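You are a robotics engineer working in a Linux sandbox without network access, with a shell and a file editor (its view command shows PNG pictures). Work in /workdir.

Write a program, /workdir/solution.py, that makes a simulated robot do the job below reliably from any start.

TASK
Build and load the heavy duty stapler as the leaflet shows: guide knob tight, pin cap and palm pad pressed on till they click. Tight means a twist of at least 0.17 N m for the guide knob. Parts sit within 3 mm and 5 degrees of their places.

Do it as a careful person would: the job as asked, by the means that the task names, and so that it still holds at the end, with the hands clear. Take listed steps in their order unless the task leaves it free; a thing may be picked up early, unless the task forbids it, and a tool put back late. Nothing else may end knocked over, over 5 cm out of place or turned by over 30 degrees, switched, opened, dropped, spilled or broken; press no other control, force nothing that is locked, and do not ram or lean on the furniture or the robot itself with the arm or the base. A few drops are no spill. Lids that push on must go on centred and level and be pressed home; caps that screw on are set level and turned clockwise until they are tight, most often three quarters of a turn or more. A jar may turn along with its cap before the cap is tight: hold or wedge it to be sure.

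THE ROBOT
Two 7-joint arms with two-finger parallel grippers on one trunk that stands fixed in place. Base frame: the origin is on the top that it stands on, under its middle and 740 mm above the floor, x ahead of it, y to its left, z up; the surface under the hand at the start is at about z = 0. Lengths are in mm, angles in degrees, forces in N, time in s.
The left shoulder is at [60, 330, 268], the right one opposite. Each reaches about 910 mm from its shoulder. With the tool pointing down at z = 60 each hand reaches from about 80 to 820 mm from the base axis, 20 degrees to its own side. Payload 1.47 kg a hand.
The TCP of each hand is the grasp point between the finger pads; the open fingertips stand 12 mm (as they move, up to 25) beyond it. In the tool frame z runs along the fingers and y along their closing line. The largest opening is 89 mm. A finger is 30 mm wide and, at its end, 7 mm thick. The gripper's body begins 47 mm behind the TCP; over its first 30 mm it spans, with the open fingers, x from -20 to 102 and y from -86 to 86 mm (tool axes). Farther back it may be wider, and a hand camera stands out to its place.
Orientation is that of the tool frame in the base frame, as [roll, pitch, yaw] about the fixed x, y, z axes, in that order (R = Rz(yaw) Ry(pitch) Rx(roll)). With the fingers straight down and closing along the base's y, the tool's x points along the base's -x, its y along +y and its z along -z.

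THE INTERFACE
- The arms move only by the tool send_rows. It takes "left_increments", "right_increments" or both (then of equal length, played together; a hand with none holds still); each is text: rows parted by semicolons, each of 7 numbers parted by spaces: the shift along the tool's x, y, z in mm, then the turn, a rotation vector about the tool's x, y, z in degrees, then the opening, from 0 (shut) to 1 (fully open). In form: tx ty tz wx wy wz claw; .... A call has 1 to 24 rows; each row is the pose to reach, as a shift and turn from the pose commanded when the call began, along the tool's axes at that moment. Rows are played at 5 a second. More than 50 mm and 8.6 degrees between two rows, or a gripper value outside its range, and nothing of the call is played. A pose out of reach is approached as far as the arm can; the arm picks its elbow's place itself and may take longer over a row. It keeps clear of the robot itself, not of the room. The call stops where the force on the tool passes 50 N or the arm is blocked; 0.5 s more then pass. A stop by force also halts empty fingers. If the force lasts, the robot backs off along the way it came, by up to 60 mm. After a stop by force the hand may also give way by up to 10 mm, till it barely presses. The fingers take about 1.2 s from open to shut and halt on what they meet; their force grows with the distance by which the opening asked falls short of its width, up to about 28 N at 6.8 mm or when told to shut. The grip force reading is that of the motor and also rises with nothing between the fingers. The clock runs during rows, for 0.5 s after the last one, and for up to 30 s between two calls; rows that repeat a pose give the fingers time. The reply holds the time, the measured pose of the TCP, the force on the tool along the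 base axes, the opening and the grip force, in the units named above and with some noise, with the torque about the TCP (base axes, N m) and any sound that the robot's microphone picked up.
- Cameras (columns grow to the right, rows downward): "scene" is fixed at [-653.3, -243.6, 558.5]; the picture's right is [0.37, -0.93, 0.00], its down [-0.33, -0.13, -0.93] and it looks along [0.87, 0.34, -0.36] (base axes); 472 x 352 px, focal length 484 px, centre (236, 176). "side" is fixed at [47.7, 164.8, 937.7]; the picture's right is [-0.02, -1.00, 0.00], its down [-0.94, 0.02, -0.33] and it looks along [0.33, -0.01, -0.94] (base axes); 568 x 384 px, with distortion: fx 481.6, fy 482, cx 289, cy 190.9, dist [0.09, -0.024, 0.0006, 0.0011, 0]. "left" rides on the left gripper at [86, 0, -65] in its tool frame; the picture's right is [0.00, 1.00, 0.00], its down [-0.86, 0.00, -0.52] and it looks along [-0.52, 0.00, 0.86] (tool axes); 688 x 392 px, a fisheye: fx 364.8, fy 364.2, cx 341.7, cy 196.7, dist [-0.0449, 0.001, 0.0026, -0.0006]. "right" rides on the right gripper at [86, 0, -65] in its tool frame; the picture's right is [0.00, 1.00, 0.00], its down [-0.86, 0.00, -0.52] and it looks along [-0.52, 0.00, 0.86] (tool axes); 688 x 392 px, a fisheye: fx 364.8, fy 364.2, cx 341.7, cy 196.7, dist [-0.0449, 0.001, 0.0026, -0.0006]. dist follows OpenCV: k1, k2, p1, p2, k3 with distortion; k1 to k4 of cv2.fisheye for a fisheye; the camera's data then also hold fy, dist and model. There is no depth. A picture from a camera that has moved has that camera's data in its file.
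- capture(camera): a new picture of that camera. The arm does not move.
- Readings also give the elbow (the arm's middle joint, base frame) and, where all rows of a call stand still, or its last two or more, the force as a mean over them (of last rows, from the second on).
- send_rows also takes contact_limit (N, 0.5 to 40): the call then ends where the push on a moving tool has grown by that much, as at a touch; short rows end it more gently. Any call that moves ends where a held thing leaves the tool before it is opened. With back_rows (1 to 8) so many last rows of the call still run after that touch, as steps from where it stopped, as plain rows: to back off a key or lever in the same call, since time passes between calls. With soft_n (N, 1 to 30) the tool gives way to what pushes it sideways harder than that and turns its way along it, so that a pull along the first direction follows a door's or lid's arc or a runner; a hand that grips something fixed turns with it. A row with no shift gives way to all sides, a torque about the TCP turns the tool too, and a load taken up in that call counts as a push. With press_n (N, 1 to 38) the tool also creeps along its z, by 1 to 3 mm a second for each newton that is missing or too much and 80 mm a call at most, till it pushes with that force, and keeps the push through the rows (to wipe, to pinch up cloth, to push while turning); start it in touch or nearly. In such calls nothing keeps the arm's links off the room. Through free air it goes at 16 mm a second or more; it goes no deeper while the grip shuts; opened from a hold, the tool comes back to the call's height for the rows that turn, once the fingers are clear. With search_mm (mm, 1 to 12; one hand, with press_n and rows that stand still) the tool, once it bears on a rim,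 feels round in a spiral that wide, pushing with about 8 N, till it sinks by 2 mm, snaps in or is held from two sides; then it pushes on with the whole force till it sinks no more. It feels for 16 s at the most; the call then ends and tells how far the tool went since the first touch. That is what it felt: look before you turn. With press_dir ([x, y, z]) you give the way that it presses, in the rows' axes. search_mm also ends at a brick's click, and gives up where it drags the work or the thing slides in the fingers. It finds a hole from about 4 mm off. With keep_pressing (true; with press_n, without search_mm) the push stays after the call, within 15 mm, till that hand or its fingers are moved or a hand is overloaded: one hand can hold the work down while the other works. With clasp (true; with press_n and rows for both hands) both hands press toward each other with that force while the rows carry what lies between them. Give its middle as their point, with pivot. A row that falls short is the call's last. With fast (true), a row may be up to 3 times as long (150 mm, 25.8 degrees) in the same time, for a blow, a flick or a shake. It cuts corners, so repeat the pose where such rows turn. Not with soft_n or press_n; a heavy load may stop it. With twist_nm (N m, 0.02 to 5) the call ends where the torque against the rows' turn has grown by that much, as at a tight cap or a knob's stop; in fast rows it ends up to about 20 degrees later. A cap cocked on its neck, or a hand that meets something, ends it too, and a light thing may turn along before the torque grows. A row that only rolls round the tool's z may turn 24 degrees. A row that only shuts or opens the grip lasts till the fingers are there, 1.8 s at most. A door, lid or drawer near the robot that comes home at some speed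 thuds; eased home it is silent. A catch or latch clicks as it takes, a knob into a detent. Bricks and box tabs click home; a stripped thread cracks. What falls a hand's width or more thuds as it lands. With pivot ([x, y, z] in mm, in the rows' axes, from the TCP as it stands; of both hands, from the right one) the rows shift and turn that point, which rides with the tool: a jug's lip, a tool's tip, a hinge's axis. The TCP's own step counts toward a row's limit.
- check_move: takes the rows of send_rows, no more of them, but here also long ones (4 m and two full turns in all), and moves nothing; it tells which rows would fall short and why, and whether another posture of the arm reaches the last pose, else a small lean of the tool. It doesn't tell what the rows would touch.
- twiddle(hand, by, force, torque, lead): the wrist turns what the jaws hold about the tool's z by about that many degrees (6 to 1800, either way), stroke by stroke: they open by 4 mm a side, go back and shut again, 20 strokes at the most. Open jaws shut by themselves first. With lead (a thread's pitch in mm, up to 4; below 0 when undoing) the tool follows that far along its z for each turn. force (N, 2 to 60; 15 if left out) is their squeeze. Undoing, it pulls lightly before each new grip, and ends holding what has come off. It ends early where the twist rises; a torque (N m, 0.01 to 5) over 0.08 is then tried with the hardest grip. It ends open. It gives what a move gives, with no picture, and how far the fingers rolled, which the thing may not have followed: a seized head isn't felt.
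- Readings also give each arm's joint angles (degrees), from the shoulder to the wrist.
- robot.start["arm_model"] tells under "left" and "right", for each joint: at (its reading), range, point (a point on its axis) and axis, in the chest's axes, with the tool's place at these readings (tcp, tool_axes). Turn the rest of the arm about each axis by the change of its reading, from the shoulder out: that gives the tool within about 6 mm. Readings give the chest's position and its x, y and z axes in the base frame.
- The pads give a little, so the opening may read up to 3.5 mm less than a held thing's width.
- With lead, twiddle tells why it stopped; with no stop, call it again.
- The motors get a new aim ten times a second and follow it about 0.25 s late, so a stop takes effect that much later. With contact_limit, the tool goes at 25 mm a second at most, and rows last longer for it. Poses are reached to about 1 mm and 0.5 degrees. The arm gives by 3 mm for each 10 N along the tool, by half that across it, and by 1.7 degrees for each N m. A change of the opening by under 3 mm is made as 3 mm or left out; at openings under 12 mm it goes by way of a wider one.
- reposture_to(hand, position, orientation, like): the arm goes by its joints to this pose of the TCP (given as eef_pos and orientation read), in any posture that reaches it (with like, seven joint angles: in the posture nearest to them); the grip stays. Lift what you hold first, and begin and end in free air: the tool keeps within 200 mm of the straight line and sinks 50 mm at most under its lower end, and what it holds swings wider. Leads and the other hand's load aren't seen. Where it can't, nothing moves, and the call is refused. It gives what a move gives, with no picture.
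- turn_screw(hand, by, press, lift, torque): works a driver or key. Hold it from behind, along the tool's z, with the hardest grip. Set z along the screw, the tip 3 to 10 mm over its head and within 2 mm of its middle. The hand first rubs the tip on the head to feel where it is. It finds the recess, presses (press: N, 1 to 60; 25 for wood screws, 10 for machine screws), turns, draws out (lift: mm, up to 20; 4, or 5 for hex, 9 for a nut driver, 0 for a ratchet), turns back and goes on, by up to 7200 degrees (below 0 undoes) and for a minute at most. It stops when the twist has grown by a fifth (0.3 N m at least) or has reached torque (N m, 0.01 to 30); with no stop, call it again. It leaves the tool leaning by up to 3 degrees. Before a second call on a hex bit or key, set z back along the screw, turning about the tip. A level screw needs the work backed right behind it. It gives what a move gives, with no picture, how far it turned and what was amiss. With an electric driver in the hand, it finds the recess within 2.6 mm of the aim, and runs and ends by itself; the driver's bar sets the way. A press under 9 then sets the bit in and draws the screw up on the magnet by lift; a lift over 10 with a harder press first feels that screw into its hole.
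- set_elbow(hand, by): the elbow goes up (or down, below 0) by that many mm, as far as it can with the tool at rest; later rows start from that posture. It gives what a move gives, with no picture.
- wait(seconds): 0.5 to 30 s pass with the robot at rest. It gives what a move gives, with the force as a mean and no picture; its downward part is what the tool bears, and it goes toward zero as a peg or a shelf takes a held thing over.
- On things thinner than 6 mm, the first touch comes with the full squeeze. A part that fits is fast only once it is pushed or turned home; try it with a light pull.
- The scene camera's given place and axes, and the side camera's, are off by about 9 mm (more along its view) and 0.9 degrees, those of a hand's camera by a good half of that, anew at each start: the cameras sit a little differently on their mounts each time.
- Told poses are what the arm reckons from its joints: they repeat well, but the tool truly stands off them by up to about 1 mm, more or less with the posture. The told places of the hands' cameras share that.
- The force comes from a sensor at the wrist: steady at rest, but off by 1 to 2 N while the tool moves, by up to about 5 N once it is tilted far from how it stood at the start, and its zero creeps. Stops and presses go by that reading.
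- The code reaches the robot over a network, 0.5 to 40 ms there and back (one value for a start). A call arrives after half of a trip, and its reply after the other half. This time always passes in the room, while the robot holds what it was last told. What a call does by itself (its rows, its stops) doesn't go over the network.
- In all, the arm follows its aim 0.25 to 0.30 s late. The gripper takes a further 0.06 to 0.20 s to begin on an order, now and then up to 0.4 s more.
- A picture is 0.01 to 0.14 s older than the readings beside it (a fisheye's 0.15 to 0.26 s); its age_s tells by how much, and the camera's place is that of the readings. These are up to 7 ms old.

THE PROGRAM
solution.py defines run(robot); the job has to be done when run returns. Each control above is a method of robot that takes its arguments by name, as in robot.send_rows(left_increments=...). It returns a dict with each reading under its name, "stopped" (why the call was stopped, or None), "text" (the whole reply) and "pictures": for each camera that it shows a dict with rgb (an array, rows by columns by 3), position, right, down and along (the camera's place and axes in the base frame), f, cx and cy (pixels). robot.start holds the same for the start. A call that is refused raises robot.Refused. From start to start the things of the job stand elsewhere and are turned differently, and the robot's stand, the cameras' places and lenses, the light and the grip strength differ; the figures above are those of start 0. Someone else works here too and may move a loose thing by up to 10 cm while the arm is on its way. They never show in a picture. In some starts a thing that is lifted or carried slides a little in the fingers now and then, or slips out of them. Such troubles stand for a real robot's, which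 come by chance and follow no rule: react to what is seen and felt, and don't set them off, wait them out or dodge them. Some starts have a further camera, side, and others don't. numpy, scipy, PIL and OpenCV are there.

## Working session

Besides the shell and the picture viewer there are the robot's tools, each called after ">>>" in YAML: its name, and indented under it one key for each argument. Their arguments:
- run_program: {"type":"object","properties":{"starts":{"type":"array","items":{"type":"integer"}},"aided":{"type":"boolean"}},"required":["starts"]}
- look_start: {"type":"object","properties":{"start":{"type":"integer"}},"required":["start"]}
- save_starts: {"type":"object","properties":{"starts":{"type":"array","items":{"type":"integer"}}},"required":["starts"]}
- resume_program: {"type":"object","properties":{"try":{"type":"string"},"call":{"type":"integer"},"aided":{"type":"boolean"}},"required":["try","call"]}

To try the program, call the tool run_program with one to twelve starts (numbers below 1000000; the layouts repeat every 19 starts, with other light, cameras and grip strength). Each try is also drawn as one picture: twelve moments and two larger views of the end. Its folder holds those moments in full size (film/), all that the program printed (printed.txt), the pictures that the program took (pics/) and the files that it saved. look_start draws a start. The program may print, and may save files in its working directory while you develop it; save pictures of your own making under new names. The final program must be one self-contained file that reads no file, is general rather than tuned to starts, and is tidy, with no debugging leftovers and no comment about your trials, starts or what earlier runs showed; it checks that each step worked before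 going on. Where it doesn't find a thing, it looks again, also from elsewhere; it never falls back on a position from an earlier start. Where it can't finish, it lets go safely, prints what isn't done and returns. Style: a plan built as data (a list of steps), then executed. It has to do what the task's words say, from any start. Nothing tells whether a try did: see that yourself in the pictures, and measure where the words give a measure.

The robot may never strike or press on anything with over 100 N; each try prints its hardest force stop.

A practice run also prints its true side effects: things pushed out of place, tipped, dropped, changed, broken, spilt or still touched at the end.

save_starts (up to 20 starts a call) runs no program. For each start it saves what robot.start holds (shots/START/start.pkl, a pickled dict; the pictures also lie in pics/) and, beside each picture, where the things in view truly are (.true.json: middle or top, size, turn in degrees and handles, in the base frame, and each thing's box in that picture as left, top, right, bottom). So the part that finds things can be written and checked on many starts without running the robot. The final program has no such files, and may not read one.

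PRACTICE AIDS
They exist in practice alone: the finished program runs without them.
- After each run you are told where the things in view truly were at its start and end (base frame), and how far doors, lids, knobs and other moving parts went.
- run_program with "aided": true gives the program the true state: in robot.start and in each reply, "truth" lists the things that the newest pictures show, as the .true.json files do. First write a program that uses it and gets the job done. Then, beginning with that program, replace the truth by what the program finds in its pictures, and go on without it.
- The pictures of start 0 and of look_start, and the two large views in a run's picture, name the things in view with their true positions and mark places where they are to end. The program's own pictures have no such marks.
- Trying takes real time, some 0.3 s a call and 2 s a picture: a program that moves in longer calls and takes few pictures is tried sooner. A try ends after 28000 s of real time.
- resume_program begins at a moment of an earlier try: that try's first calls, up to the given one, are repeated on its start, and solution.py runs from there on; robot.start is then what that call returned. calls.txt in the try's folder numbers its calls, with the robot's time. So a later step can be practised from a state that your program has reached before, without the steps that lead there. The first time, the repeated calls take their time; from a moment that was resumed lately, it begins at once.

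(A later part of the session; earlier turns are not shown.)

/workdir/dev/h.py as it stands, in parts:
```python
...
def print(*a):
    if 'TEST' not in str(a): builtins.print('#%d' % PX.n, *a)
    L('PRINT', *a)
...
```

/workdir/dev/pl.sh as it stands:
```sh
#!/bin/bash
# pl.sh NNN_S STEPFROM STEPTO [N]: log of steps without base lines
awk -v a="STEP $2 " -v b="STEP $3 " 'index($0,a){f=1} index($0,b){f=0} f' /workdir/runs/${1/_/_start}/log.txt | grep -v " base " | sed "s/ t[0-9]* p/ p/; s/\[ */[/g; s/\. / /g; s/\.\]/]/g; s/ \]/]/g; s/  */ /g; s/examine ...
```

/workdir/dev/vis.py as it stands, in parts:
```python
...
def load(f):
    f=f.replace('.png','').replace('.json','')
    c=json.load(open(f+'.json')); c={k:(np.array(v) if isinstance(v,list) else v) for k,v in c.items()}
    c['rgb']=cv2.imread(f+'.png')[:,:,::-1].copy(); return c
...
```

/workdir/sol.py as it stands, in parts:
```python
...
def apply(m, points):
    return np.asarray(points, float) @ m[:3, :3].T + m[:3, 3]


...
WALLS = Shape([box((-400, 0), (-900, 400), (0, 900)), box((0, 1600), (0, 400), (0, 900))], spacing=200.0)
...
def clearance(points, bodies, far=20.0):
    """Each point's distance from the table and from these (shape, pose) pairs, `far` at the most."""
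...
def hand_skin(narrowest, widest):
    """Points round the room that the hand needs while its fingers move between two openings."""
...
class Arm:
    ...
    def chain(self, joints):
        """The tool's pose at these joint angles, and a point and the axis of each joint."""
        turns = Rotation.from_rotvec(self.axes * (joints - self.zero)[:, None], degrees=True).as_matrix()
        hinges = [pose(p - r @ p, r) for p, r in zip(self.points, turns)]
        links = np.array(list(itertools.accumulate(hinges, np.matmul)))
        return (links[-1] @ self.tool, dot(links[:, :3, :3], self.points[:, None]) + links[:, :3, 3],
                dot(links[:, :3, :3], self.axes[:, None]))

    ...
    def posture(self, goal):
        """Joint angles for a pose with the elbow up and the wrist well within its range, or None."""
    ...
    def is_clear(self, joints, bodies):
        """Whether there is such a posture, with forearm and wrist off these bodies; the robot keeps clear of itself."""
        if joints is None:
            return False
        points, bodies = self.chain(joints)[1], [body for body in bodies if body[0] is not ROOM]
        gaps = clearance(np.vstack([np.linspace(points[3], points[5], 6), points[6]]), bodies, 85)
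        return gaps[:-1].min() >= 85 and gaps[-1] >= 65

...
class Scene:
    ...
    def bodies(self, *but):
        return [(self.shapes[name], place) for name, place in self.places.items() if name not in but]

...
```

>>> run_program:
  starts: [630915,342821,464764,805093,313336,873743,600582,422383,117472,681925,406598,290813]
  aided: true

```text
start 630915: the program ran to its end; ended at 3227 s after 2160 calls; force stops 0; side effects: none; picture: runs/050_start630915/film.png
truly, at the start (base frame, mm): stapler base middle [331.0, 127.0, 42.0], turned -138.0 degrees; anvil middle [511.0, 464.0, 5.0], turned -98.0 degrees; paper guide middle [590.0, 289.0, 20.0], turned -10.0 degrees; return spring middle [537.0, 239.0, 26.0], turned -167.0 degrees; staple magazine middle [243.0, 51.0, 30.0], turned -135.0 degrees; copper staple strip middle [562.0, 368.0, 6.0], turned -147.0 degrees; copper staple strip middle [480.0, 391.0, 18.0], turned -65.0 degrees; sprung pusher middle [457.0, 176.0, 18.0], turned 165.0 degrees; stapler lever middle [196.0, 9.0, 48.0], turned -135.0 degrees; hinge pin middle [383.0, 333.0, 24.0], turned -45.0 degrees; guide knob middle [495.0, 341.0, 20.0], turned 111.0 degrees; pin cap middle [448.0, 239.0, 16.0], turned -108.0 degrees; palm pad middle [386.0, 263.0, 16.0], turned -135.0 degrees; stapler leaflet middle [505.0, -81.0, 133.0], turned -139.0 degrees; long parts board middle [223.0, 32.0, 13.0], turned -135.0 degrees; small parts board middle [460.0, 297.0, 13.0], turned -135.0 degrees
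truly, at the end (base frame, mm): stapler base middle [331.0, 127.0, 42.0], turned -138.0 degrees; anvil middle [248.0, 219.0, 23.0], turned -138.0 degrees; paper guide middle [278.0, 184.0, 23.0], turned -138.0 degrees; return spring middle [297.0, 164.0, 36.0], turned 141.0 degrees; staple magazine middle [331.0, 127.0, 64.0], turned -138.0 degrees; copper staple strip middle [265.0, 199.0, 67.0], turned -138.0 degrees; copper staple strip middle [295.0, 165.0, 67.0], turned -137.0 degrees; sprung pusher middle [335.0, 122.0, 67.0], turned -137.0 degrees; stapler lever middle [329.0, 129.0, 89.0], turned -138.0 degrees; hinge pin middle [408.0, 38.0, 68.0], turned -47.0 degrees; guide knob middle [278.0, 185.0, 35.0], turned 91.0 degrees; pin cap middle [433.0, 61.0, 68.0], turned 133.0 degrees; palm pad middle [251.0, 215.0, 121.0], turned -137.0 degrees; small parts board middle [460.0, 297.0, 13.0], turned -135.0 degrees; long parts board middle [223.0, 32.0, 13.0], turned -135.0 degrees; stapler leaflet middle [505.0, -81.0, 133.0], turned -139.0 degrees
#101 anvil: it slipped out of the fingers
#1161 front strip: it does not stay the right way up
#2160 ALL DONE
#2160 t3227 pics 339 real 4307 cpu 517

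start 342821: the program ran to its end; ended at 2623 s after 1725 calls; force stops 0; side effects: none; picture: runs/050_start342821/film.png
truly, at the start (base frame, mm): stapler base middle [347.0, 152.0, 42.0], turned -128.0 degrees; anvil middle [423.0, 493.0, 5.0], turned -99.0 degrees; paper guide middle [596.0, 303.0, 19.0], turned 73.0 degrees; return spring middle [504.0, 217.0, 26.0], turned -135.0 degrees; staple magazine middle [243.0, 51.0, 30.0], turned -135.0 degrees; copper staple strip middle [471.0, 386.0, 18.0], turned 165.0 degrees; copper staple strip middle [462.0, 317.0, 18.0], turned 37.0 degrees; sprung pusher middle [520.0, 342.0, 19.0], turned 60.0 degrees; stapler lever middle [196.0, 9.0, 48.0], turned -135.0 degrees; hinge pin middle [383.0, 333.0, 24.0], turned -45.0 degrees; guide knob middle [496.0, 161.0, 12.0], turned -34.0 degrees; pin cap middle [517.0, 270.0, 16.0], turned 168.0 degrees; palm pad middle [402.0, 264.0, 16.0], turned 44.0 degrees; stapler leaflet middle [518.0, -64.0, 133.0], turned -135.0 degrees; small parts board middle [460.0, 297.0, 13.0], turned -135.0 degrees; long parts board middle [223.0, 32.0, 13.0], turned -135.0 degrees
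truly, at the end (base frame, mm): stapler base middle [347.0, 152.0, 42.0], turned -128.0 degrees; anvil middle [249.0, 229.0, 23.0], turned -128.0 degrees; paper guide middle [286.0, 200.0, 23.0], turned -127.0 degrees; return spring middle [306.0, 184.0, 36.0], turned -163.0 degrees; staple magazine middle [347.0, 153.0, 64.0], turned -128.0 degrees; copper staple strip middle [305.0, 185.0, 67.0], turned -128.0 degrees; copper staple strip middle [270.0, 213.0, 67.0], turned 52.0 degrees; sprung pusher middle [352.0, 149.0, 67.0], turned -128.0 degrees; stapler lever middle [345.0, 154.0, 89.0], turned -128.0 degrees; hinge pin middle [438.0, 78.0, 68.0], turned -38.0 degrees; guide knob middle [285.0, 201.0, 35.0], turned -44.0 degrees; pin cap middle [459.0, 105.0, 68.0], turned 142.0 degrees; palm pad middle [253.0, 226.0, 121.0], turned 43.0 degrees; small parts board middle [460.0, 297.0, 13.0], turned -135.0 degrees; long parts board middle [223.0, 32.0, 13.0], turned -135.0 degrees; stapler leaflet middle [518.0, -64.0, 133.0], turned -135.0 degrees
#1725 ALL DONE
#1725 t2623 pics 256 real 3678 cpu 447

start 464764: the program ran to its end; ended at 4942 s after 3174 calls; force stops 0; side effects: none; picture: runs/050_start464764/film.png
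truly, at the start (base frame, mm): stapler base middle [349.0, 133.0, 42.0], turned -140.0 degrees; anvil middle [457.0, 515.0, 5.0], turned -110.0 degrees; paper guide middle [557.0, 270.0, 23.0], turned -135.0 degrees; return spring middle [530.0, 318.0, 26.0], turned -67.0 degrees; staple magazine middle [243.0, 51.0, 30.0], turned -135.0 degrees; copper staple strip middle [503.0, 383.0, 18.0], turned 124.0 degrees; copper staple strip middle [482.0, 320.0, 18.0], turned -135.0 degrees; sprung pusher middle [445.0, 283.0, 19.0], turned -135.0 degrees; stapler lever middle [196.0, 9.0, 48.0], turned -135.0 degrees; hinge pin middle [383.0, 333.0, 24.0], turned -45.0 degrees; guide knob middle [467.0, 180.0, 20.0], turned -135.0 degrees; pin cap middle [424.0, 222.0, 16.0], turned -135.0 degrees; palm pad middle [377.0, 243.0, 16.0], turned 109.0 degrees; stapler leaflet middle [507.0, -84.0, 133.0], turned -132.0 degrees; long parts board middle [223.0, 32.0, 13.0], turned -135.0 degrees; small parts board middle [460.0, 297.0, 13.0], turned -135.0 degrees
truly, at the end (base frame, mm): stapler base middle [349.0, 133.0, 42.0], turned -140.0 degrees; anvil middle [268.0, 227.0, 23.0], turned -140.0 degrees; paper guide middle [297.0, 192.0, 23.0], turned -140.0 degrees; return spring middle [315.0, 172.0, 36.0], turned -98.0 degrees; staple magazine middle [348.0, 134.0, 64.0], turned -140.0 degrees; copper staple strip middle [314.0, 174.0, 67.0], turned 40.0 degrees; copper staple strip middle [285.0, 208.0, 67.0], turned 40.0 degrees; sprung pusher middle [352.0, 129.0, 67.0], turned -140.0 degrees; stapler lever middle [377.0, 532.0, 17.0], turned -49.0 degrees; hinge pin middle [383.0, 333.0, 24.0], turned -45.0 degrees; guide knob middle [298.0, 192.0, 35.0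], turned -156.0 degrees; pin cap middle [424.0, 222.0, 16.0], turned -135.0 degrees; palm pad middle [377.0, 243.0, 16.0], turned 109.0 degrees; small parts board middle [460.0, 297.0, 13.0], turned -135.0 degrees
#1566 lever: it catches 14 mm short
#1874 lever: it catches 14 mm short
#2156 lever: it catches 14 mm short
#2472 lever: it catches 14 mm short
#2764 lever: it catches 14 mm short
#3165 lever: it catches 10 mm short
#3174 FAILED lever
#3174 t4942 pics 560 real 6986 cpu 1155

start 805093: the program ran to its end; ended at 1968 s after 1359 calls; force stops 0; side effects: none; picture: runs/050_start805093/film.png
truly, at the start (base frame, mm): stapler base middle [341.0, 141.0, 42.0], turned -132.0 degrees; anvil middle [528.0, 453.0, 5.0], turned -57.0 degrees; paper guide middle [533.0, 238.0, 19.0], turned -54.0 degrees; return spring middle [454.0, 337.0, 26.0], turned 14.0 degrees; staple magazine middle [243.0, 51.0, 30.0], turned -135.0 degrees; copper staple strip middle [497.0, 371.0, 18.0], turned 47.0 degrees; copper staple strip middle [486.0, 308.0, 18.0], turned -14.0 degrees; sprung pusher middle [445.0, 283.0, 19.0], turned -135.0 degrees; stapler lever middle [196.0, 9.0, 48.0], turned -135.0 degrees; hinge pin middle [383.0, 333.0, 24.0], turned -45.0 degrees; guide knob middle [461.0, 148.0, 20.0], turned 160.0 degrees; pin cap middle [448.0, 233.0, 16.0], turned 102.0 degrees; palm pad middle [386.0, 263.0, 16.0], turned -135.0 degrees; stapler leaflet middle [535.0, -45.0, 133.0], turned -131.0 degrees; long parts board middle [223.0, 32.0, 13.0], turned -135.0 degrees; small parts board middle [460.0, 297.0, 13.0], turned -135.0 degrees
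truly, at the end (base frame, mm): stapler base middle [341.0, 141.0, 42.0], turned -132.0 degrees; anvil middle [249.0, 225.0, 23.0], turned 48.0 degrees; paper guide middle [283.0, 193.0, 23.0], turned -132.0 degrees; return spring middle [303.0, 175.0, 36.0], turned -27.0 degrees; staple magazine middle [341.0, 141.0, 64.0], turned -132.0 degrees; copper staple strip middle [267.0, 206.0, 67.0], turned 48.0 degrees; copper staple strip middle [301.0, 176.0, 67.0], turned -132.0 degrees; sprung pusher middle [345.0, 136.0, 67.0], turned -132.0 degrees; stapler lever middle [339.0, 143.0, 89.0], turned -132.0 degrees; hinge pin middle [426.0, 60.0, 68.0], turned -42.0 degrees; guide knob middle [283.0, 193.0, 35.0], turned 115.0 degrees; pin cap middle [449.0, 86.0, 68.0], turned 138.0 degrees; palm pad middle [252.0, 222.0, 121.0], turned -136.0 degrees; small parts board middle [460.0, 297.0, 13.0], turned -135.0 degrees; long parts board middle [223.0, 32.0, 13.0], turned -135.0 degrees; stapler leaflet middle [535.0, -45.0, 133.0], turned -131.0 degrees
#1359 ALL DONE
#1359 t1968 pics 200 real 2965 cpu 311

start 313336: the program ran to its end; ended at 3108 s after 2226 calls; force stops 0; side effects: none; picture: runs/050_start313336/film.png
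truly, at the start (base frame, mm): stapler base middle [339.0, 119.0, 42.0], turned -137.0 degrees; anvil middle [464.0, 462.0, 10.0], turned -167.0 degrees; paper guide middle [537.0, 253.0, 23.0], turned 147.0 degrees; return spring middle [355.0, 229.0, 18.0], turned 127.0 degrees; staple magazine middle [243.0, 51.0, 30.0], turned -135.0 degrees; copper staple strip middle [600.0, 293.0, 18.0], turned -169.0 degrees; copper staple strip middle [463.0, 339.0, 18.0], turned -60.0 degrees; sprung pusher middle [545.0, 371.0, 16.0], turned -19.0 degrees; stapler lever middle [196.0, 9.0, 48.0], turned -135.0 degrees; hinge pin middle [383.0, 333.0, 24.0], turned -45.0 degrees; guide knob middle [417.0, 178.0, 12.0], turned -140.0 degrees; pin cap middle [485.0, 228.0, 16.0], turned -20.0 degrees; palm pad middle [414.0, 293.0, 16.0], turned 81.0 degrees; stapler leaflet middle [551.0, -35.0, 133.0], turned -133.0 degrees; long parts board middle [223.0, 32.0, 13.0], turned -135.0 degrees; small parts board middle [460.0, 297.0, 13.0], turned -135.0 degrees
truly, at the end (base frame, mm): stapler base middle [306.0, 159.0, 42.0], turned -137.0 degrees; anvil middle [220.0, 249.0, 23.0], turned -137.0 degrees; paper guide middle [252.0, 215.0, 23.0], turned -137.0 degrees; return spring middle [270.0, 196.0, 36.0], turned -159.0 degrees; staple magazine middle [306.0, 158.0, 64.0], turned -136.0 degrees; copper staple strip middle [238.0, 230.0, 67.0], turned -136.0 degrees; copper staple strip middle [269.0, 196.0, 67.0], turned -136.0 degrees; sprung pusher middle [310.0, 154.0, 67.0], turned -136.0 degrees; stapler lever middle [304.0, 160.0, 89.0], turned -136.0 degrees; hinge pin middle [385.0, 72.0, 68.0], turned -47.0 degrees; guide knob middle [252.0, 215.0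, 35.0], turned -116.0 degrees; pin cap middle [410.0, 95.0, 68.0], turned 133.0 degrees; palm pad middle [223.0, 245.0, 121.0], turned 99.0 degrees; long parts board middle [223.0, 32.0, 13.0], turned -135.0 degrees; small parts board middle [460.0, 297.0, 13.0], turned -135.0 degrees
#209 anvil: it slipped out of the fingers
#571 guide knob: it slipped out of the fingers
#2226 ALL DONE
#2226 t3108 pics 347 real 4131 cpu 449

start 873743: the program ran to its end; ended at 3074 s after 2088 calls; force stops 0; side effects: none; picture: runs/050_start873743/film.png
truly, at the start (base frame, mm): stapler base middle [333.0, 136.0, 42.0], turned -131.0 degrees; anvil middle [444.0, 500.0, 5.0], turned 27.0 degrees; paper guide middle [576.0, 285.0, 23.0], turned -81.0 degrees; return spring middle [549.0, 188.0, 9.0], turned 46.0 degrees; staple magazine middle [253.0, 52.0, 30.0], turned -133.0 degrees; copper staple strip middle [510.0, 368.0, 18.0], turned 126.0 degrees; copper staple strip middle [482.0, 320.0, 18.0], turned -135.0 degrees; sprung pusher middle [445.0, 283.0, 19.0], turned -135.0 degrees; stapler lever middle [208.0, 8.0, 48.0], turned -133.0 degrees; hinge pin middle [383.0, 333.0, 24.0], turned -45.0 degrees; guide knob middle [467.0, 180.0, 20.0], turned -135.0 degrees; pin cap middle [436.0, 214.0, 16.0], turned -99.0 degrees; palm pad middle [376.0, 238.0, 16.0], turned 166.0 degrees; stapler leaflet middle [566.0, -17.0, 133.0], turned -139.0 degrees; small parts board middle [460.0, 297.0, 13.0], turned -135.0 degrees; long parts board middle [233.0, 32.0, 13.0], turned -133.0 degrees
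truly, at the end (base frame, mm): stapler base middle [333.0, 136.0, 42.0], turned -131.0 degrees; anvil middle [241.0, 218.0, 23.0], turned 49.0 degrees; paper guide middle [275.0, 188.0, 23.0], turned -131.0 degrees; return spring middle [295.0, 170.0, 36.0], turned 123.0 degrees; staple magazine middle [334.0, 136.0, 64.0], turned -131.0 degrees; copper staple strip middle [260.0, 201.0, 67.0], turned 49.0 degrees; copper staple strip middle [294.0, 170.0, 67.0], turned -131.0 degrees; sprung pusher middle [339.0, 131.0, 67.0], turned -131.0 degrees; stapler lever middle [331.0, 137.0, 89.0], turned -131.0 degrees; hinge pin middle [420.0, 56.0, 68.0], turned -41.0 degrees; guide knob middle [275.0, 187.0, 35.0], turned -147.0 degrees; pin cap middle [443.0, 82.0, 68.0], turned -41.0 degrees; palm pad middle [243.0, 213.0, 121.0], turned 160.0 degrees; long parts board middle [233.0, 32.0, 13.0], turned -133.0 degrees; small parts board middle [460.0, 297.0, 13.0], turned -135.0 degrees; stapler leaflet middle [566.0, -17.0, 133.0], turned -139.0 degrees
#132 anvil: it is not seen in its place
#1269 pusher: the fingers did not close on it
#2088 ALL DONE
#2088 t3074 pics 334 real 4059 cpu 484

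start 600582: the program ran to its end; ended at 5786 s after 3578 calls; force stops 0; side effects: hd lever was dropped, not set down; picture: runs/050_start600582/film.png
truly, at the start (base frame, mm): stapler base middle [355.0, 145.0, 42.0], turned -138.0 degrees; anvil middle [521.0, 461.0, 5.0], turned -65.0 degrees; paper guide middle [557.0, 270.0, 23.0], turned -135.0 degrees; return spring middle [530.0, 166.0, 9.0], turned 48.0 degrees; staple magazine middle [243.0, 51.0, 30.0], turned -135.0 degrees; copper staple strip middle [515.0, 382.0, 18.0], turned 35.0 degrees; copper staple strip middle [482.0, 320.0, 18.0], turned -135.0 degrees; sprung pusher middle [445.0, 283.0, 19.0], turned -135.0 degrees; stapler lever middle [196.0, 9.0, 48.0], turned -135.0 degrees; hinge pin middle [383.0, 333.0, 24.0], turned -45.0 degrees; guide knob middle [436.0, 156.0, 11.0], turned 143.0 degrees; pin cap middle [424.0, 222.0, 16.0], turned -135.0 degrees; palm pad middle [386.0, 263.0, 16.0], turned -135.0 degrees; stapler leaflet middle [620.0, 21.0, 133.0], turned -133.0 degrees; long parts board middle [223.0, 32.0, 13.0], turned -135.0 degrees; small parts board middle [460.0, 297.0, 13.0], turned -135.0 degrees
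truly, at the end (base frame, mm): stapler base middle [355.0, 144.0, 42.0], turned -138.0 degrees; anvil middle [272.0, 236.0, 23.0], turned 43.0 degrees; paper guide middle [302.0, 202.0, 23.0], turned -138.0 degrees; return spring middle [321.0, 182.0, 36.0], turned -77.0 degrees; staple magazine middle [356.0, 144.0, 64.0], turned -138.0 degrees; copper staple strip middle [290.0, 217.0, 67.0], turned 42.0 degrees; copper staple strip middle [320.0, 183.0, 67.0], turned -138.0 degrees; sprung pusher middle [359.0, 139.0, 67.0], turned -138.0 degrees; stapler lever middle [373.0, 424.0, 17.0], turned -72.0 degrees; hinge pin middle [383.0, 333.0, 24.0], turned -45.0 degrees; guide knob middle [302.0, 202.0, 35.0], turned 40.0 degrees; pin cap middle [432.0, 212.0, 16.0], turned -134.0 degrees; palm pad middle [385.0, 264.0, 16.0], turned -135.0 degrees; small parts board middle [460.0, 297.0, 13.0], turned -135.0 degrees; long parts board middle [213.0, 23.0, 13.0], turned -133.0 degrees
#509 return spring: it slipped out of the fingers
#1242 pusher: it slipped out of the fingers
#1872 lever: it slipped out of the fingers
#2151 lever: it slipped out of the fingers
#2550 lever: it slipped out of the fingers
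#2784 lever: it slipped out of the fingers
#3059 lever: stopped in row 3 (left hand): the held thing left the tool; the commanded pose is now the measured one
#3569 lever: it catches 14 mm short
#3578 FAILED lever
#3578 t5786 pics 609 real 7458 cpu 1547

start 422383: the program ran to its end; ended at 1783 s after 1198 calls; force stops 0; side effects: none; picture: runs/050_start422383/film.png
truly, at the start (base frame, mm): stapler base middle [363.0, 147.0, 42.0], turned -133.0 degrees; anvil middle [511.0, 461.0, 5.0], turned -1.0 degrees; paper guide middle [606.0, 273.0, 13.0], turned 84.0 degrees; return spring middle [548.0, 187.0, 9.0], turned 45.0 degrees; staple magazine middle [243.0, 51.0, 30.0], turned -135.0 degrees; copper staple strip middle [486.0, 356.0, 18.0], turned -136.0 degrees; copper staple strip middle [515.0, 262.0, 18.0], turned -132.0 degrees; sprung pusher middle [445.0, 283.0, 19.0], turned -135.0 degrees; stapler lever middle [196.0, 9.0, 48.0], turned -135.0 degrees; hinge pin middle [383.0, 333.0, 24.0], turned -45.0 degrees; guide knob middle [467.0, 180.0, 20.0], turned -135.0 degrees; pin cap middle [424.0, 222.0, 16.0], turned -135.0 degrees; palm pad middle [386.0, 263.0, 16.0], turned -135.0 degrees; stapler leaflet middle [556.0, -25.0, 133.0], turned -135.0 degrees; small parts board middle [460.0, 297.0, 13.0], turned -135.0 degrees; long parts board middle [223.0, 32.0, 13.0], turned -135.0 degrees
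truly, at the end (base frame, mm): stapler base middle [312.0, 168.0, 42.0], turned -134.0 degrees; anvil middle [223.0, 253.0, 23.0], turned 46.0 degrees; paper guide middle [256.0, 221.0, 23.0], turned -133.0 degrees; return spring middle [276.0, 202.0, 36.0], turned 19.0 degrees; staple magazine middle [312.0, 167.0, 64.0], turned -133.0 degrees; copper staple strip middle [241.0, 235.0, 67.0], turned -134.0 degrees; copper staple strip middle [273.0, 203.0, 67.0], turned -133.0 degrees; sprung pusher middle [317.0, 163.0, 67.0], turned -133.0 degrees; stapler lever middle [311.0, 170.0, 89.0], turned -133.0 degrees; hinge pin middle [396.0, 85.0, 68.0], turned -43.0 degrees; guide knob middle [256.0, 221.0, 35.0], turned -153.0 degrees; pin cap middle [420.0, 110.0, 68.0], turned -43.0 degrees; palm pad middle [226.0, 250.0, 121.0], turned -145.0 degrees; long parts board middle [223.0, 32.0, 13.0], turned -135.0 degrees; small parts board middle [460.0, 297.0, 13.0], turned -135.0 degrees
#1198 ALL DONE
#1198 t1783 pics 167 real 2709 cpu 270

start 117472: the program ran to its end; ended at 2569 s after 1779 calls; force stops 0; side effects: none; picture: runs/050_start117472/film.png
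truly, at the start (base frame, mm): stapler base middle [340.0, 146.0, 42.0], turned -128.0 degrees; anvil middle [479.0, 414.0, 13.0], turned 152.0 degrees; paper guide middle [588.0, 293.0, 20.0], turned -96.0 degrees; return spring middle [534.0, 158.0, 9.0], turned 45.0 degrees; staple magazine middle [243.0, 51.0, 30.0], turned -135.0 degrees; copper staple strip middle [519.0, 372.0, 18.0], turned 119.0 degrees; copper staple strip middle [482.0, 320.0, 18.0], turned -135.0 degrees; sprung pusher middle [445.0, 283.0, 19.0], turned -135.0 degrees; stapler lever middle [196.0, 9.0, 48.0], turned -135.0 degrees; hinge pin middle [383.0, 333.0, 24.0], turned -45.0 degrees; guide knob middle [440.0, 152.0, 11.0], turned -78.0 degrees; pin cap middle [408.0, 213.0, 16.0], turned -1.0 degrees; palm pad middle [386.0, 263.0, 16.0], turned -135.0 degrees; stapler leaflet middle [591.0, -7.0, 133.0], turned -136.0 degrees; small parts board middle [460.0, 297.0, 13.0], turned -135.0 degrees; long parts board middle [223.0, 32.0, 13.0], turned -135.0 degrees
truly, at the end (base frame, mm): stapler base middle [340.0, 146.0, 42.0], turned -128.0 degrees; anvil middle [243.0, 223.0, 23.0], turned -128.0 degrees; paper guide middle [280.0, 194.0, 23.0], turned -129.0 degrees; return spring middle [300.0, 178.0, 36.0], turned 29.0 degrees; staple magazine middle [340.0, 146.0, 64.0], turned -128.0 degrees; copper staple strip middle [299.0, 178.0, 67.0], turned 51.0 degrees; copper staple strip middle [264.0, 206.0, 67.0], turned -128.0 degrees; sprung pusher middle [345.0, 141.0, 67.0], turned -128.0 degrees; stapler lever middle [338.0, 147.0, 89.0], turned -128.0 degrees; hinge pin middle [431.0, 71.0, 68.0], turned -38.0 degrees; guide knob middle [279.0, 194.0, 35.0],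 turned 165.0 degrees; pin cap middle [452.0, 98.0, 68.0], turned 142.0 degrees; palm pad middle [247.0, 220.0, 121.0], turned -140.0 degrees; long parts board middle [223.0, 32.0, 13.0], turned -135.0 degrees; small parts board middle [460.0, 297.0, 13.0], turned -135.0 degrees
#353 guide knob: it is no longer where it was
#1779 ALL DONE
#1779 t2569 pics 282 real 3531 cpu 400

start 681925: the program ran to its end; ended at 5822 s after 3990 calls; force stops 0; side effects: none; picture: runs/050_start681925/film.png
truly, at the start (base frame, mm): stapler base middle [343.0, 135.0, 42.0], turned -133.0 degrees; anvil middle [437.0, 514.0, 5.0], turned -47.0 degrees; paper guide middle [626.0, 265.0, 14.0], turned 50.0 degrees; return spring middle [546.0, 179.0, 9.0], turned 42.0 degrees; staple magazine middle [243.0, 51.0, 30.0], turned -135.0 degrees; copper staple strip middle [521.0, 381.0, 18.0], turned 6.0 degrees; copper staple strip middle [518.0, 280.0, 18.0], turned 120.0 degrees; sprung pusher middle [445.0, 283.0, 19.0], turned -135.0 degrees; stapler lever middle [196.0, 9.0, 48.0], turned -135.0 degrees; hinge pin middle [383.0, 333.0, 24.0], turned -45.0 degrees; guide knob middle [467.0, 180.0, 20.0], turned -135.0 degrees; pin cap middle [481.0, 222.0, 16.0], turned -93.0 degrees; palm pad middle [409.0, 204.0, 16.0], turned 179.0 degrees; stapler leaflet middle [577.0, -4.0, 133.0], turned -134.0 degrees; small parts board middle [460.0, 297.0, 13.0], turned -135.0 degrees; long parts board middle [223.0, 32.0, 13.0], turned -135.0 degrees
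truly, at the end (base frame, mm): stapler base middle [296.0, 143.0, 42.0], turned -134.0 degrees; anvil middle [207.0, 230.0, 23.0], turned -134.0 degrees; paper guide middle [240.0, 197.0, 23.0], turned -133.0 degrees; return spring middle [259.0, 179.0, 36.0], turned 108.0 degrees; staple magazine middle [296.0, 143.0, 64.0], turned -134.0 degrees; copper staple strip middle [275.0, 196.0, 31.0], turned 19.0 degrees; copper staple strip middle [226.0, 211.0, 67.0], turned 46.0 degrees; sprung pusher middle [301.0, 138.0, 67.0], turned -134.0 degrees; stapler lever middle [295.0, 146.0, 89.0], turned -134.0 degrees; hinge pin middle [379.0, 60.0, 68.0], turned -44.0 degrees; guide knob middle [240.0, 198.0, 35.0], turned 143.0 degrees; pin cap middle [403.0, 84.0, 68.0], turned -44.0 degrees; palm pad middle [211.0, 227.0, 121.0], turned 175.0 degrees; long parts board middle [223.0, 32.0, 13.0], turned -135.0 degrees; small parts board middle [460.0, 297.0, 13.0], turned -135.0 degrees
#1433 front strip: there is no room to take it
#1570 front strip: there is no room to take it
#1678 front strip: there is no room to take it
#1907 rear strip: there is no room to take it
#2013 rear strip: there is no room to take it
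#2149 rear strip: there is no room to take it
#2317 rear strip: there is no room to take it
#2692 rear strip: there is no room to take it
#3065 rear strip: there is no room to take it
#3494 rear strip: there is no room to take it
#3495 FAILED rear strip
#3990 ALL DONE
#3990 t5822 pics 677 real 7788 cpu 1848

start 406598: the program ran to its end; ended at 971 s after 503 calls; force stops 0; side effects: none; picture: runs/050_start406598/film.png
truly, at the start (base frame, mm): stapler base middle [361.0, 145.0, 42.0], turned -134.0 degrees; anvil middle [453.0, 503.0, 5.0], turned 94.0 degrees; paper guide middle [577.0, 299.0, 22.0], turned -98.0 degrees; return spring middle [530.0, 337.0, 26.0], turned 142.0 degrees; staple magazine middle [243.0, 51.0, 30.0], turned -135.0 degrees; copper staple strip middle [483.0, 394.0, 18.0], turned -13.0 degrees; copper staple strip middle [482.0, 320.0, 18.0], turned -135.0 degrees; sprung pusher middle [445.0, 283.0, 19.0], turned -135.0 degrees; stapler lever middle [196.0, 9.0, 48.0], turned -135.0 degrees; hinge pin middle [383.0, 333.0, 24.0], turned -45.0 degrees; guide knob middle [419.0, 203.0, 20.0], turned -83.0 degrees; pin cap middle [520.0, 181.0, 12.0], turned 58.0 degrees; palm pad middle [386.0, 263.0, 16.0], turned -135.0 degrees; stapler leaflet middle [521.0, -73.0, 133.0], turned -133.0 degrees; long parts board middle [223.0, 32.0, 13.0], turned -135.0 degrees; small parts board middle [460.0, 297.0, 13.0], turned -135.0 degrees
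truly, at the end (base frame, mm): stapler base middle [361.0, 145.0, 42.0], turned -134.0 degrees; anvil middle [272.0, 231.0, 23.0], turned -133.0 degrees; paper guide middle [305.0, 199.0, 23.0], turned -133.0 degrees; return spring middle [530.0, 337.0, 26.0], turned 143.0 degrees; staple magazine middle [243.0, 51.0, 30.0], turned -135.0 degrees; copper staple strip middle [483.0, 394.0, 18.0], turned -13.0 degrees; copper staple strip middle [482.0, 320.0, 18.0], turned -135.0 degrees; sprung pusher middle [445.0, 283.0, 19.0], turned -135.0 degrees; stapler lever middle [196.0, 9.0, 48.0], turned -135.0 degrees; hinge pin middle [383.0, 333.0, 24.0], turned -45.0 degrees; guide knob middle [419.0, 543.0, 12.0], turned -154.0 degrees; pin cap middle [520.0, 181.0, 12.0], turned 58.0 degrees; palm pad middle [386.0, 263.0, 16.0], turned -135.0 degrees; small parts board middle [460.0, 297.0, 13.0], turned -135.0 degrees
#331 guide knob: it slipped out of the fingers
#468 guide knob: the camera cannot get near
#470 guide knob: the camera cannot get near
#472 guide knob: the camera cannot get over the bench
#474 guide knob: stopped in row 4 (left hand): the arm was blocked (hand on something outside); the commanded pose is now the measured one
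#476 guide knob: stopped in row 2 (left hand): the arm was blocked (hand on something outside); the commanded pose is now the measured one
#478 guide knob: stopped in row 3 (left hand): the arm was blocked (hand on something outside); the commanded pose is now the measured one
#480 guide knob: stopped in row 3 (left hand): the arm was blocked (hand on something outside); the commanded pose is now the measured one
#480 FAILED guide knob
#480 return spring: the camera cannot get near
#482 return spring: stopped in row 3 (left hand): the arm was blocked (hand on something outside); the commanded pose is now the measured one
#484 return spring: stopped in row 3 (left hand): the arm was blocked (hand on something outside); the commanded pose is now the measured one
#486 return spring: stopped in row 3 (left hand): the arm was blocked (hand on something outside); the commanded pose is now the measured one
#488 return spring: stopped in row 3 (left hand): the arm was blocked (hand on something outside); the commanded pose is now the measured one
#490 return spring: stopped in row 3 (left hand): the arm was blocked (hand on something outside); the commanded pose is now the measured one
#492 return spring: stopped in row 3 (left hand): the arm was blocked (hand on something outside); the commanded pose is now the measured one
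#494 return spring: stopped in row 2 (left hand): the arm was blocked (hand on something outside); the commanded pose is now the measured one
#496 return spring: stopped in row 3 (left hand): the arm was blocked (hand on something outside); the commanded pose is now the measured one
#496 FAILED return spring
#496 magazine: the camera cannot get near
#497 magazine: the camera cannot get near
#498 magazine: the camera cannot get over the bench
#499 magazine: the camera cannot get near
#500 magazine: the camera cannot get over the bench
#501 magazine: the camera cannot get near
#502 magazine: the camera cannot get over the bench
#503 FAILED magazine
#503 t971 pics 90 real 2704 cpu 876

start 290813: the program ran to its end; ended at 3999 s after 2665 calls; force stops 0; side effects: none; picture: runs/050_start290813/film.png
truly, at the start (base frame, mm): stapler base middle [337.0, 143.0, 42.0], turned -136.0 degrees; anvil middle [433.0, 495.0, 5.0], turned -95.0 degrees; paper guide middle [565.0, 304.0, 23.0], turned -108.0 degrees; return spring middle [530.0, 361.0, 26.0], turned 106.0 degrees; staple magazine middle [247.0, 52.0, 30.0], turned -136.0 degrees; copper staple strip middle [467.0, 370.0, 18.0], turned 130.0 degrees; copper staple strip middle [482.0, 320.0, 18.0], turned -135.0 degrees; sprung pusher middle [493.0, 243.0, 19.0], turned -20.0 degrees; stapler lever middle [199.0, 10.0, 48.0], turned -136.0 degrees; hinge pin middle [383.0, 333.0, 24.0], turned -45.0 degrees; guide knob middle [514.0, 115.0, 11.0], turned -115.0 degrees; pin cap middle [409.0, 218.0, 16.0], turned -33.0 degrees; palm pad middle [386.0, 263.0, 16.0], turned -135.0 degrees; stapler leaflet middle [565.0, -13.0, 133.0], turned -138.0 degrees; small parts board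 middle [460.0, 297.0, 13.0], turned -135.0 degrees; long parts board middle [226.0, 33.0, 13.0], turned -136.0 degrees
truly, at the end (base frame, mm): stapler base middle [337.0, 143.0, 42.0], turned -136.0 degrees; anvil middle [251.0, 231.0, 23.0], turned -136.0 degrees; paper guide middle [283.0, 198.0, 23.0], turned -136.0 degrees; return spring middle [302.0, 179.0, 36.0], turned 105.0 degrees; staple magazine middle [338.0, 143.0, 64.0], turned -136.0 degrees; copper staple strip middle [301.0, 180.0, 67.0], turned 44.0 degrees; copper staple strip middle [270.0, 212.0, 67.0], turned -136.0 degrees; sprung pusher middle [342.0, 138.0, 67.0], turned -136.0 degrees; stapler lever middle [336.0, 145.0, 89.0], turned -136.0 degrees; hinge pin middle [418.0, 57.0, 68.0], turned 134.0 degrees; guide knob middle [254.0, 608.0, 11.0], turned -161.0 degrees; pin cap middle [442.0, 81.0, 68.0], turned -46.0 degrees; palm pad middle [254.0, 228.0, 121.0], turned -147.0 degrees; long parts board middle [226.0, 33.0, 13.0], turned -136.0 degrees; small parts board middle [460.0, 297.0, 13.0], turned -135.0 degrees; stapler leaflet middle [565.0, -13.0, 133.0], turned -138.0 degrees
#377 guide knob: it is not to be seen
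#556 guide knob: it is not to be seen
#734 guide knob: it is not to be seen
#919 guide knob: it is not to be seen
#1091 guide knob: it is not to be seen
#1305 guide knob: it is not to be seen
#1307 FAILED guide knob
#2083 hinge pin: stopped in row 1 (left hand): the held thing left the tool; the commanded pose is now the measured one
#2665 ALL DONE
#2665 t3999 pics 534 real 5066 cpu 792
```

```bash
cd /workdir; rm -rf runs/050*/pics; grep -c "TEST drop" runs/050*/log.txt | cut -d: -f2 | paste -sd+ | bc; dev/pl.sh 050_406598 2 3 18; sed -n '/^46[0-9] /p;/^47[0-4] /p' runs/050_start406598/mycalls.txt | sed 's/  */ /g' | cut -c1-190
```

```text
#182 p33 STEP 2 guide knob
#194 p36 ex guide knob 0.93 [48 84 0] [-439.4 152.2 20.6] err[0.4 -0.6 0.6] 
#194 p36 grasp c0 w25/39 f131 l0>f131 l0
#204 p37 PRINT guide knob: TEST drop at [-25.8 -46.8 82.1] w0
#235 p44 survey missing []
#252 p47 ex guide knob 0.67 [38 74 6] [-414.6 193.3 12.7] err[0.4 -1.2 0.7] tilt 91/93 
#303 p59 ex paper guide 0.97 [63 47 0] [-356.9 73.9 23.3] err[-0.5 -1 0.3] HOME [-0.5 0.2 0.1] 0.4
#321 p62 ex guide knob 0.73 [38 74 7] [-414.9 193.1 13] err[0.2 -1.4 1] tilt 91/93 
#321 p62 grasp None
#321 p62 grasp None
#321 p62 grasp c202 w27/41 f175 l-20>f174 l52
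#331 p63 PRINT guide knob: it slipped out of the fingers
#366 p71 survey missing []
#383 p74 ex guide knob 0.73 [40 75 10] [-415.3 194.7 12.3] err[0.4 -0.5 0.3] tilt 94/93 
#434 p86 ex paper guide 1.00 [64 48 0] [-356.9 73.9 23.2] err[-0.5 -1 0.2] HOME [-0.6 0.1 0.2] 0.4
#452 p89 ex guide knob 0.72 [41 74 11] [-415.2 194.9 12.3] err[0.6 -0.3 0.3] tilt 94/93 
#452 p89 grasp None
#452 p89 grasp None
460 t688 send_r {'contact_limit': 5} [-427.1 184.7 37.4] f[ 0.1 -0.3 -0.2] t[ 3. 10. -1.] w44.5 j[ 6 20 -5 136 65 58 -151] 
461 t689 send_r [-427.7 185. 38.3] f[-0.1 -0.5 1.6] t[7. 8. 2.] w11.5 j[ 6 20 -5 136 65 59 -151] 
462 t691 send_r {'contact_limit': 9} [-427.2 184.3 56.8] f[ 0.1 -0.3 -0.3] t[ 4. 11. -2.] w11.5 j[ 6 16 -5 136 63 60 -148] 
463 t697 send_r [-616.8 79.5 106. ] f[ 0.4 -0.1 -0.3] t[ 2. 13. -1.] w11.5 j[ -6 28 -22 108 43 88 -81] 
464 t701 send_r [-707.2 -92.6 63.5] f[-0.2 -0.3 -0.6] t[ 4. 11. -1.] w11.5 j[-19 48 -34 87 38 103 -43] 
465 t702 wait {'seconds': 0.6} [-707.2 -92.6 63.6] f[ 0.1 -0.3 -0.2] t[ 4. 12. -1.] w11.2 j[-19 48 -34 87 38 103 -43] 
466 t705 send_r {'contact_limit': 3} [-706. -94. 41.2] f[-0.1 -0.3 -0.2] t[ 3. 8. -3.] w11.2 j[-19 50 -33 88 38 100 -43] 
467 t706 send_r [-706. -94. 41.2] f[-0.1 -0.3 -0.1] t[ 1. 7. -3.] w36.5 j[-19 50 -33 88 38 100 -43] 
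468 t708 send_r [-717.6 -114.8 73.6] f[ 0.2 -0.3 -0.2] t[ 1. 11. -3.] w36.5 j[-22 49 -34 84 36 105 -43] 
469 t739 send_r [-717.5 -114.8 73.4] f[ 0.3 -0.2 -0.2] t[ 1. 13. -2.] w42.2 j[-22 49 -34 84 36 105 -43] 
470 t740 send_r [-726.3 -129.3 97.8] f[ 0.2 -0.4 0. ] t[ 4. 12. 0.] w42.2 j[-24 48 -34 80 35 108 -43] 
471 t771 send_r [-726.2 -129.3 97.7] f[ 0.2 -0.4 -0.1] t[ 4. 11. 0.] w48.3 j[-24 48 -34 80 35 108 -43] 
472 t773 send_r [-734.4 -145.2 122.2] f[ 0.3 -0.3 -0. ] t[ 3. 10. -1.] w48.3 j[-25 49 -36 76 35 113 -43] 
473 t779 send_r [-734.4 -145.2 122.1] f[ 0.2 -0.2 -0.1] t[ 3. 10. -2.] w54.4 j[-25 49 -36 76 35 113 -43] 
474 t781 send_r [-739.7 -154.2 138.5] f[ 0.1 -0.3 -0.1] t[ 3. 10. -3.] w54.4 j[-27 49 -36 73 34 116 -43] stopped in row 4 (left hand): the arm was blocked (hand on s bash: bc: command not found
```

View /workdir/runs/050_start406598/film.png

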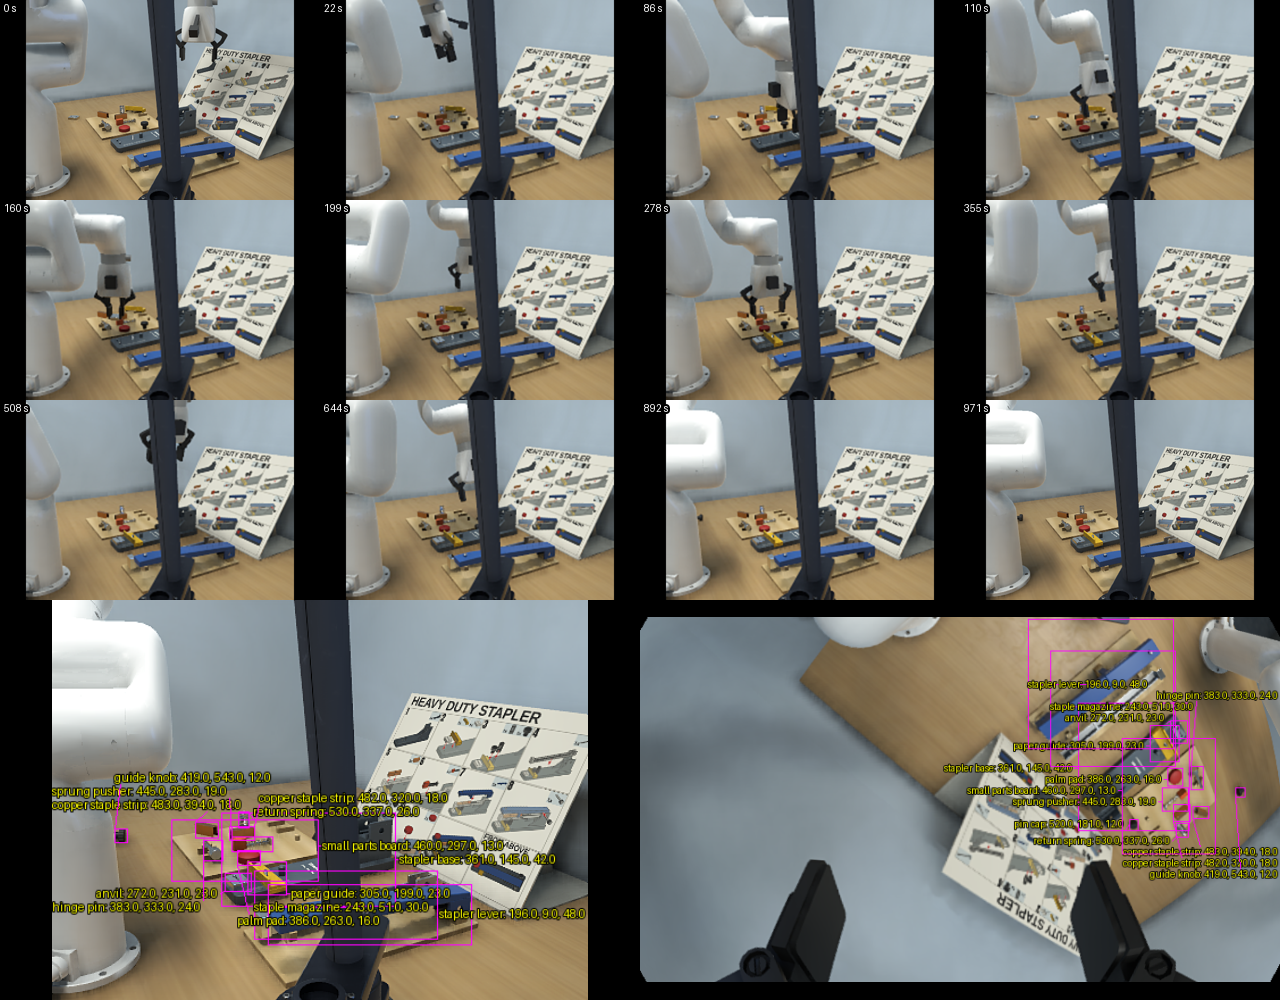

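```bash
cd /workdir && cat runs/050*/log.txt | grep -c "TEST drop"; dev/pl.sh 050_406598 2 3 20 | tail -2; dev/py <<'E'
R=Rec('050_406598'); sc=R.at(88); arm=R.hand.arm
print('walls',sc.places['walls'][:3,3])
W=[(WALLS,sc.places['walls'])]
for j in ([-19,50,-33,88,38,100,-43],[-22,49,-34,84,36,105,-43],[-24,48,-34,80,35,108,-43],[-25,49,-36,76,35,113,-43],[-27,49,-36,73,34,116,-43]):
    T,pts,ax=arm.chain(np.array(j,float)); print(T[:3,3].round(), T[:3,2], 'wrist',pts[5].round(),pts[6].round(),clearance(pts[3:],W,300).round(), clearance(apply(T,hand_skin(37,37))+200*Z,W,300).min().round(), arm.is_clear(np.array(j,float),sc.bodies()), arm.posture(T))
print([pickle.load(open(f,'rb'))['scene'][0]['walls'][:2,3].round().tolist() for f in sorted(glob.glob('/workdir/runs/050*/state_1.pkl'))])
E
```

```text
36
#452 p89 grasp c365 w30/44 f35 l50>f145 l-49
#468 p90 PRINT guide knob: the camera cannot get near
walls [-930.  515.    0.]
[-704.  -96.   42.] [ 0.68  0.32 -0.66] wrist [-823. -162.  262.] [-806. -144.  141.] [300. 107. 107. 124.] 15.0 True [-43.76  44.2    0.18  89.83  19.84  91.16 -30.02]
[-716. -120.   74.] [ 0.68  0.33 -0.66] wrist [-835. -187.  293.] [-817. -170.  173.] [300.  95.  95. 113.] 3.0 True [-46.42  43.19   0.13  85.78  18.42  96.81 -29.99]
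[-730. -130.  101.] [ 0.66  0.33 -0.67] wrist [-844. -198.  323.] [-829. -180.  202.] [300.  86.  86. 101.] -9.0 True [-47.49  42.5    0.21  81.72  17.9  100.39 -30.41]
[-733. -142.  121.] [ 0.68  0.33 -0.66] wrist [-852. -210.  340.] [-834. -192.  220.] [300.  78.  78.  96.] -14.0 False [-48.72  43.01   0.2   77.84  17.25 105.2  -29.68]
[-736. -156.  138.] [ 0.68  0.33 -0.65] wrist [-856. -223.  356.] [-838. -205.  236.] [300.  74.  74.  92.] -18.0 False [-50.14  43.18   0.47  74.83  16.43 108.58 -29.63]
[[-930.0, 520.0], [-935.0, 520.0], [-935.0, 520.0], [-935.0, 520.0], [-930.0, 515.0], [-935.0, 520.0], [-935.0, 520.0], [-935.0, 520.0], [-935.0, 520.0], [-935.0, 520.0], [-935.0, 520.0], [-930.0, 515.0]]
```

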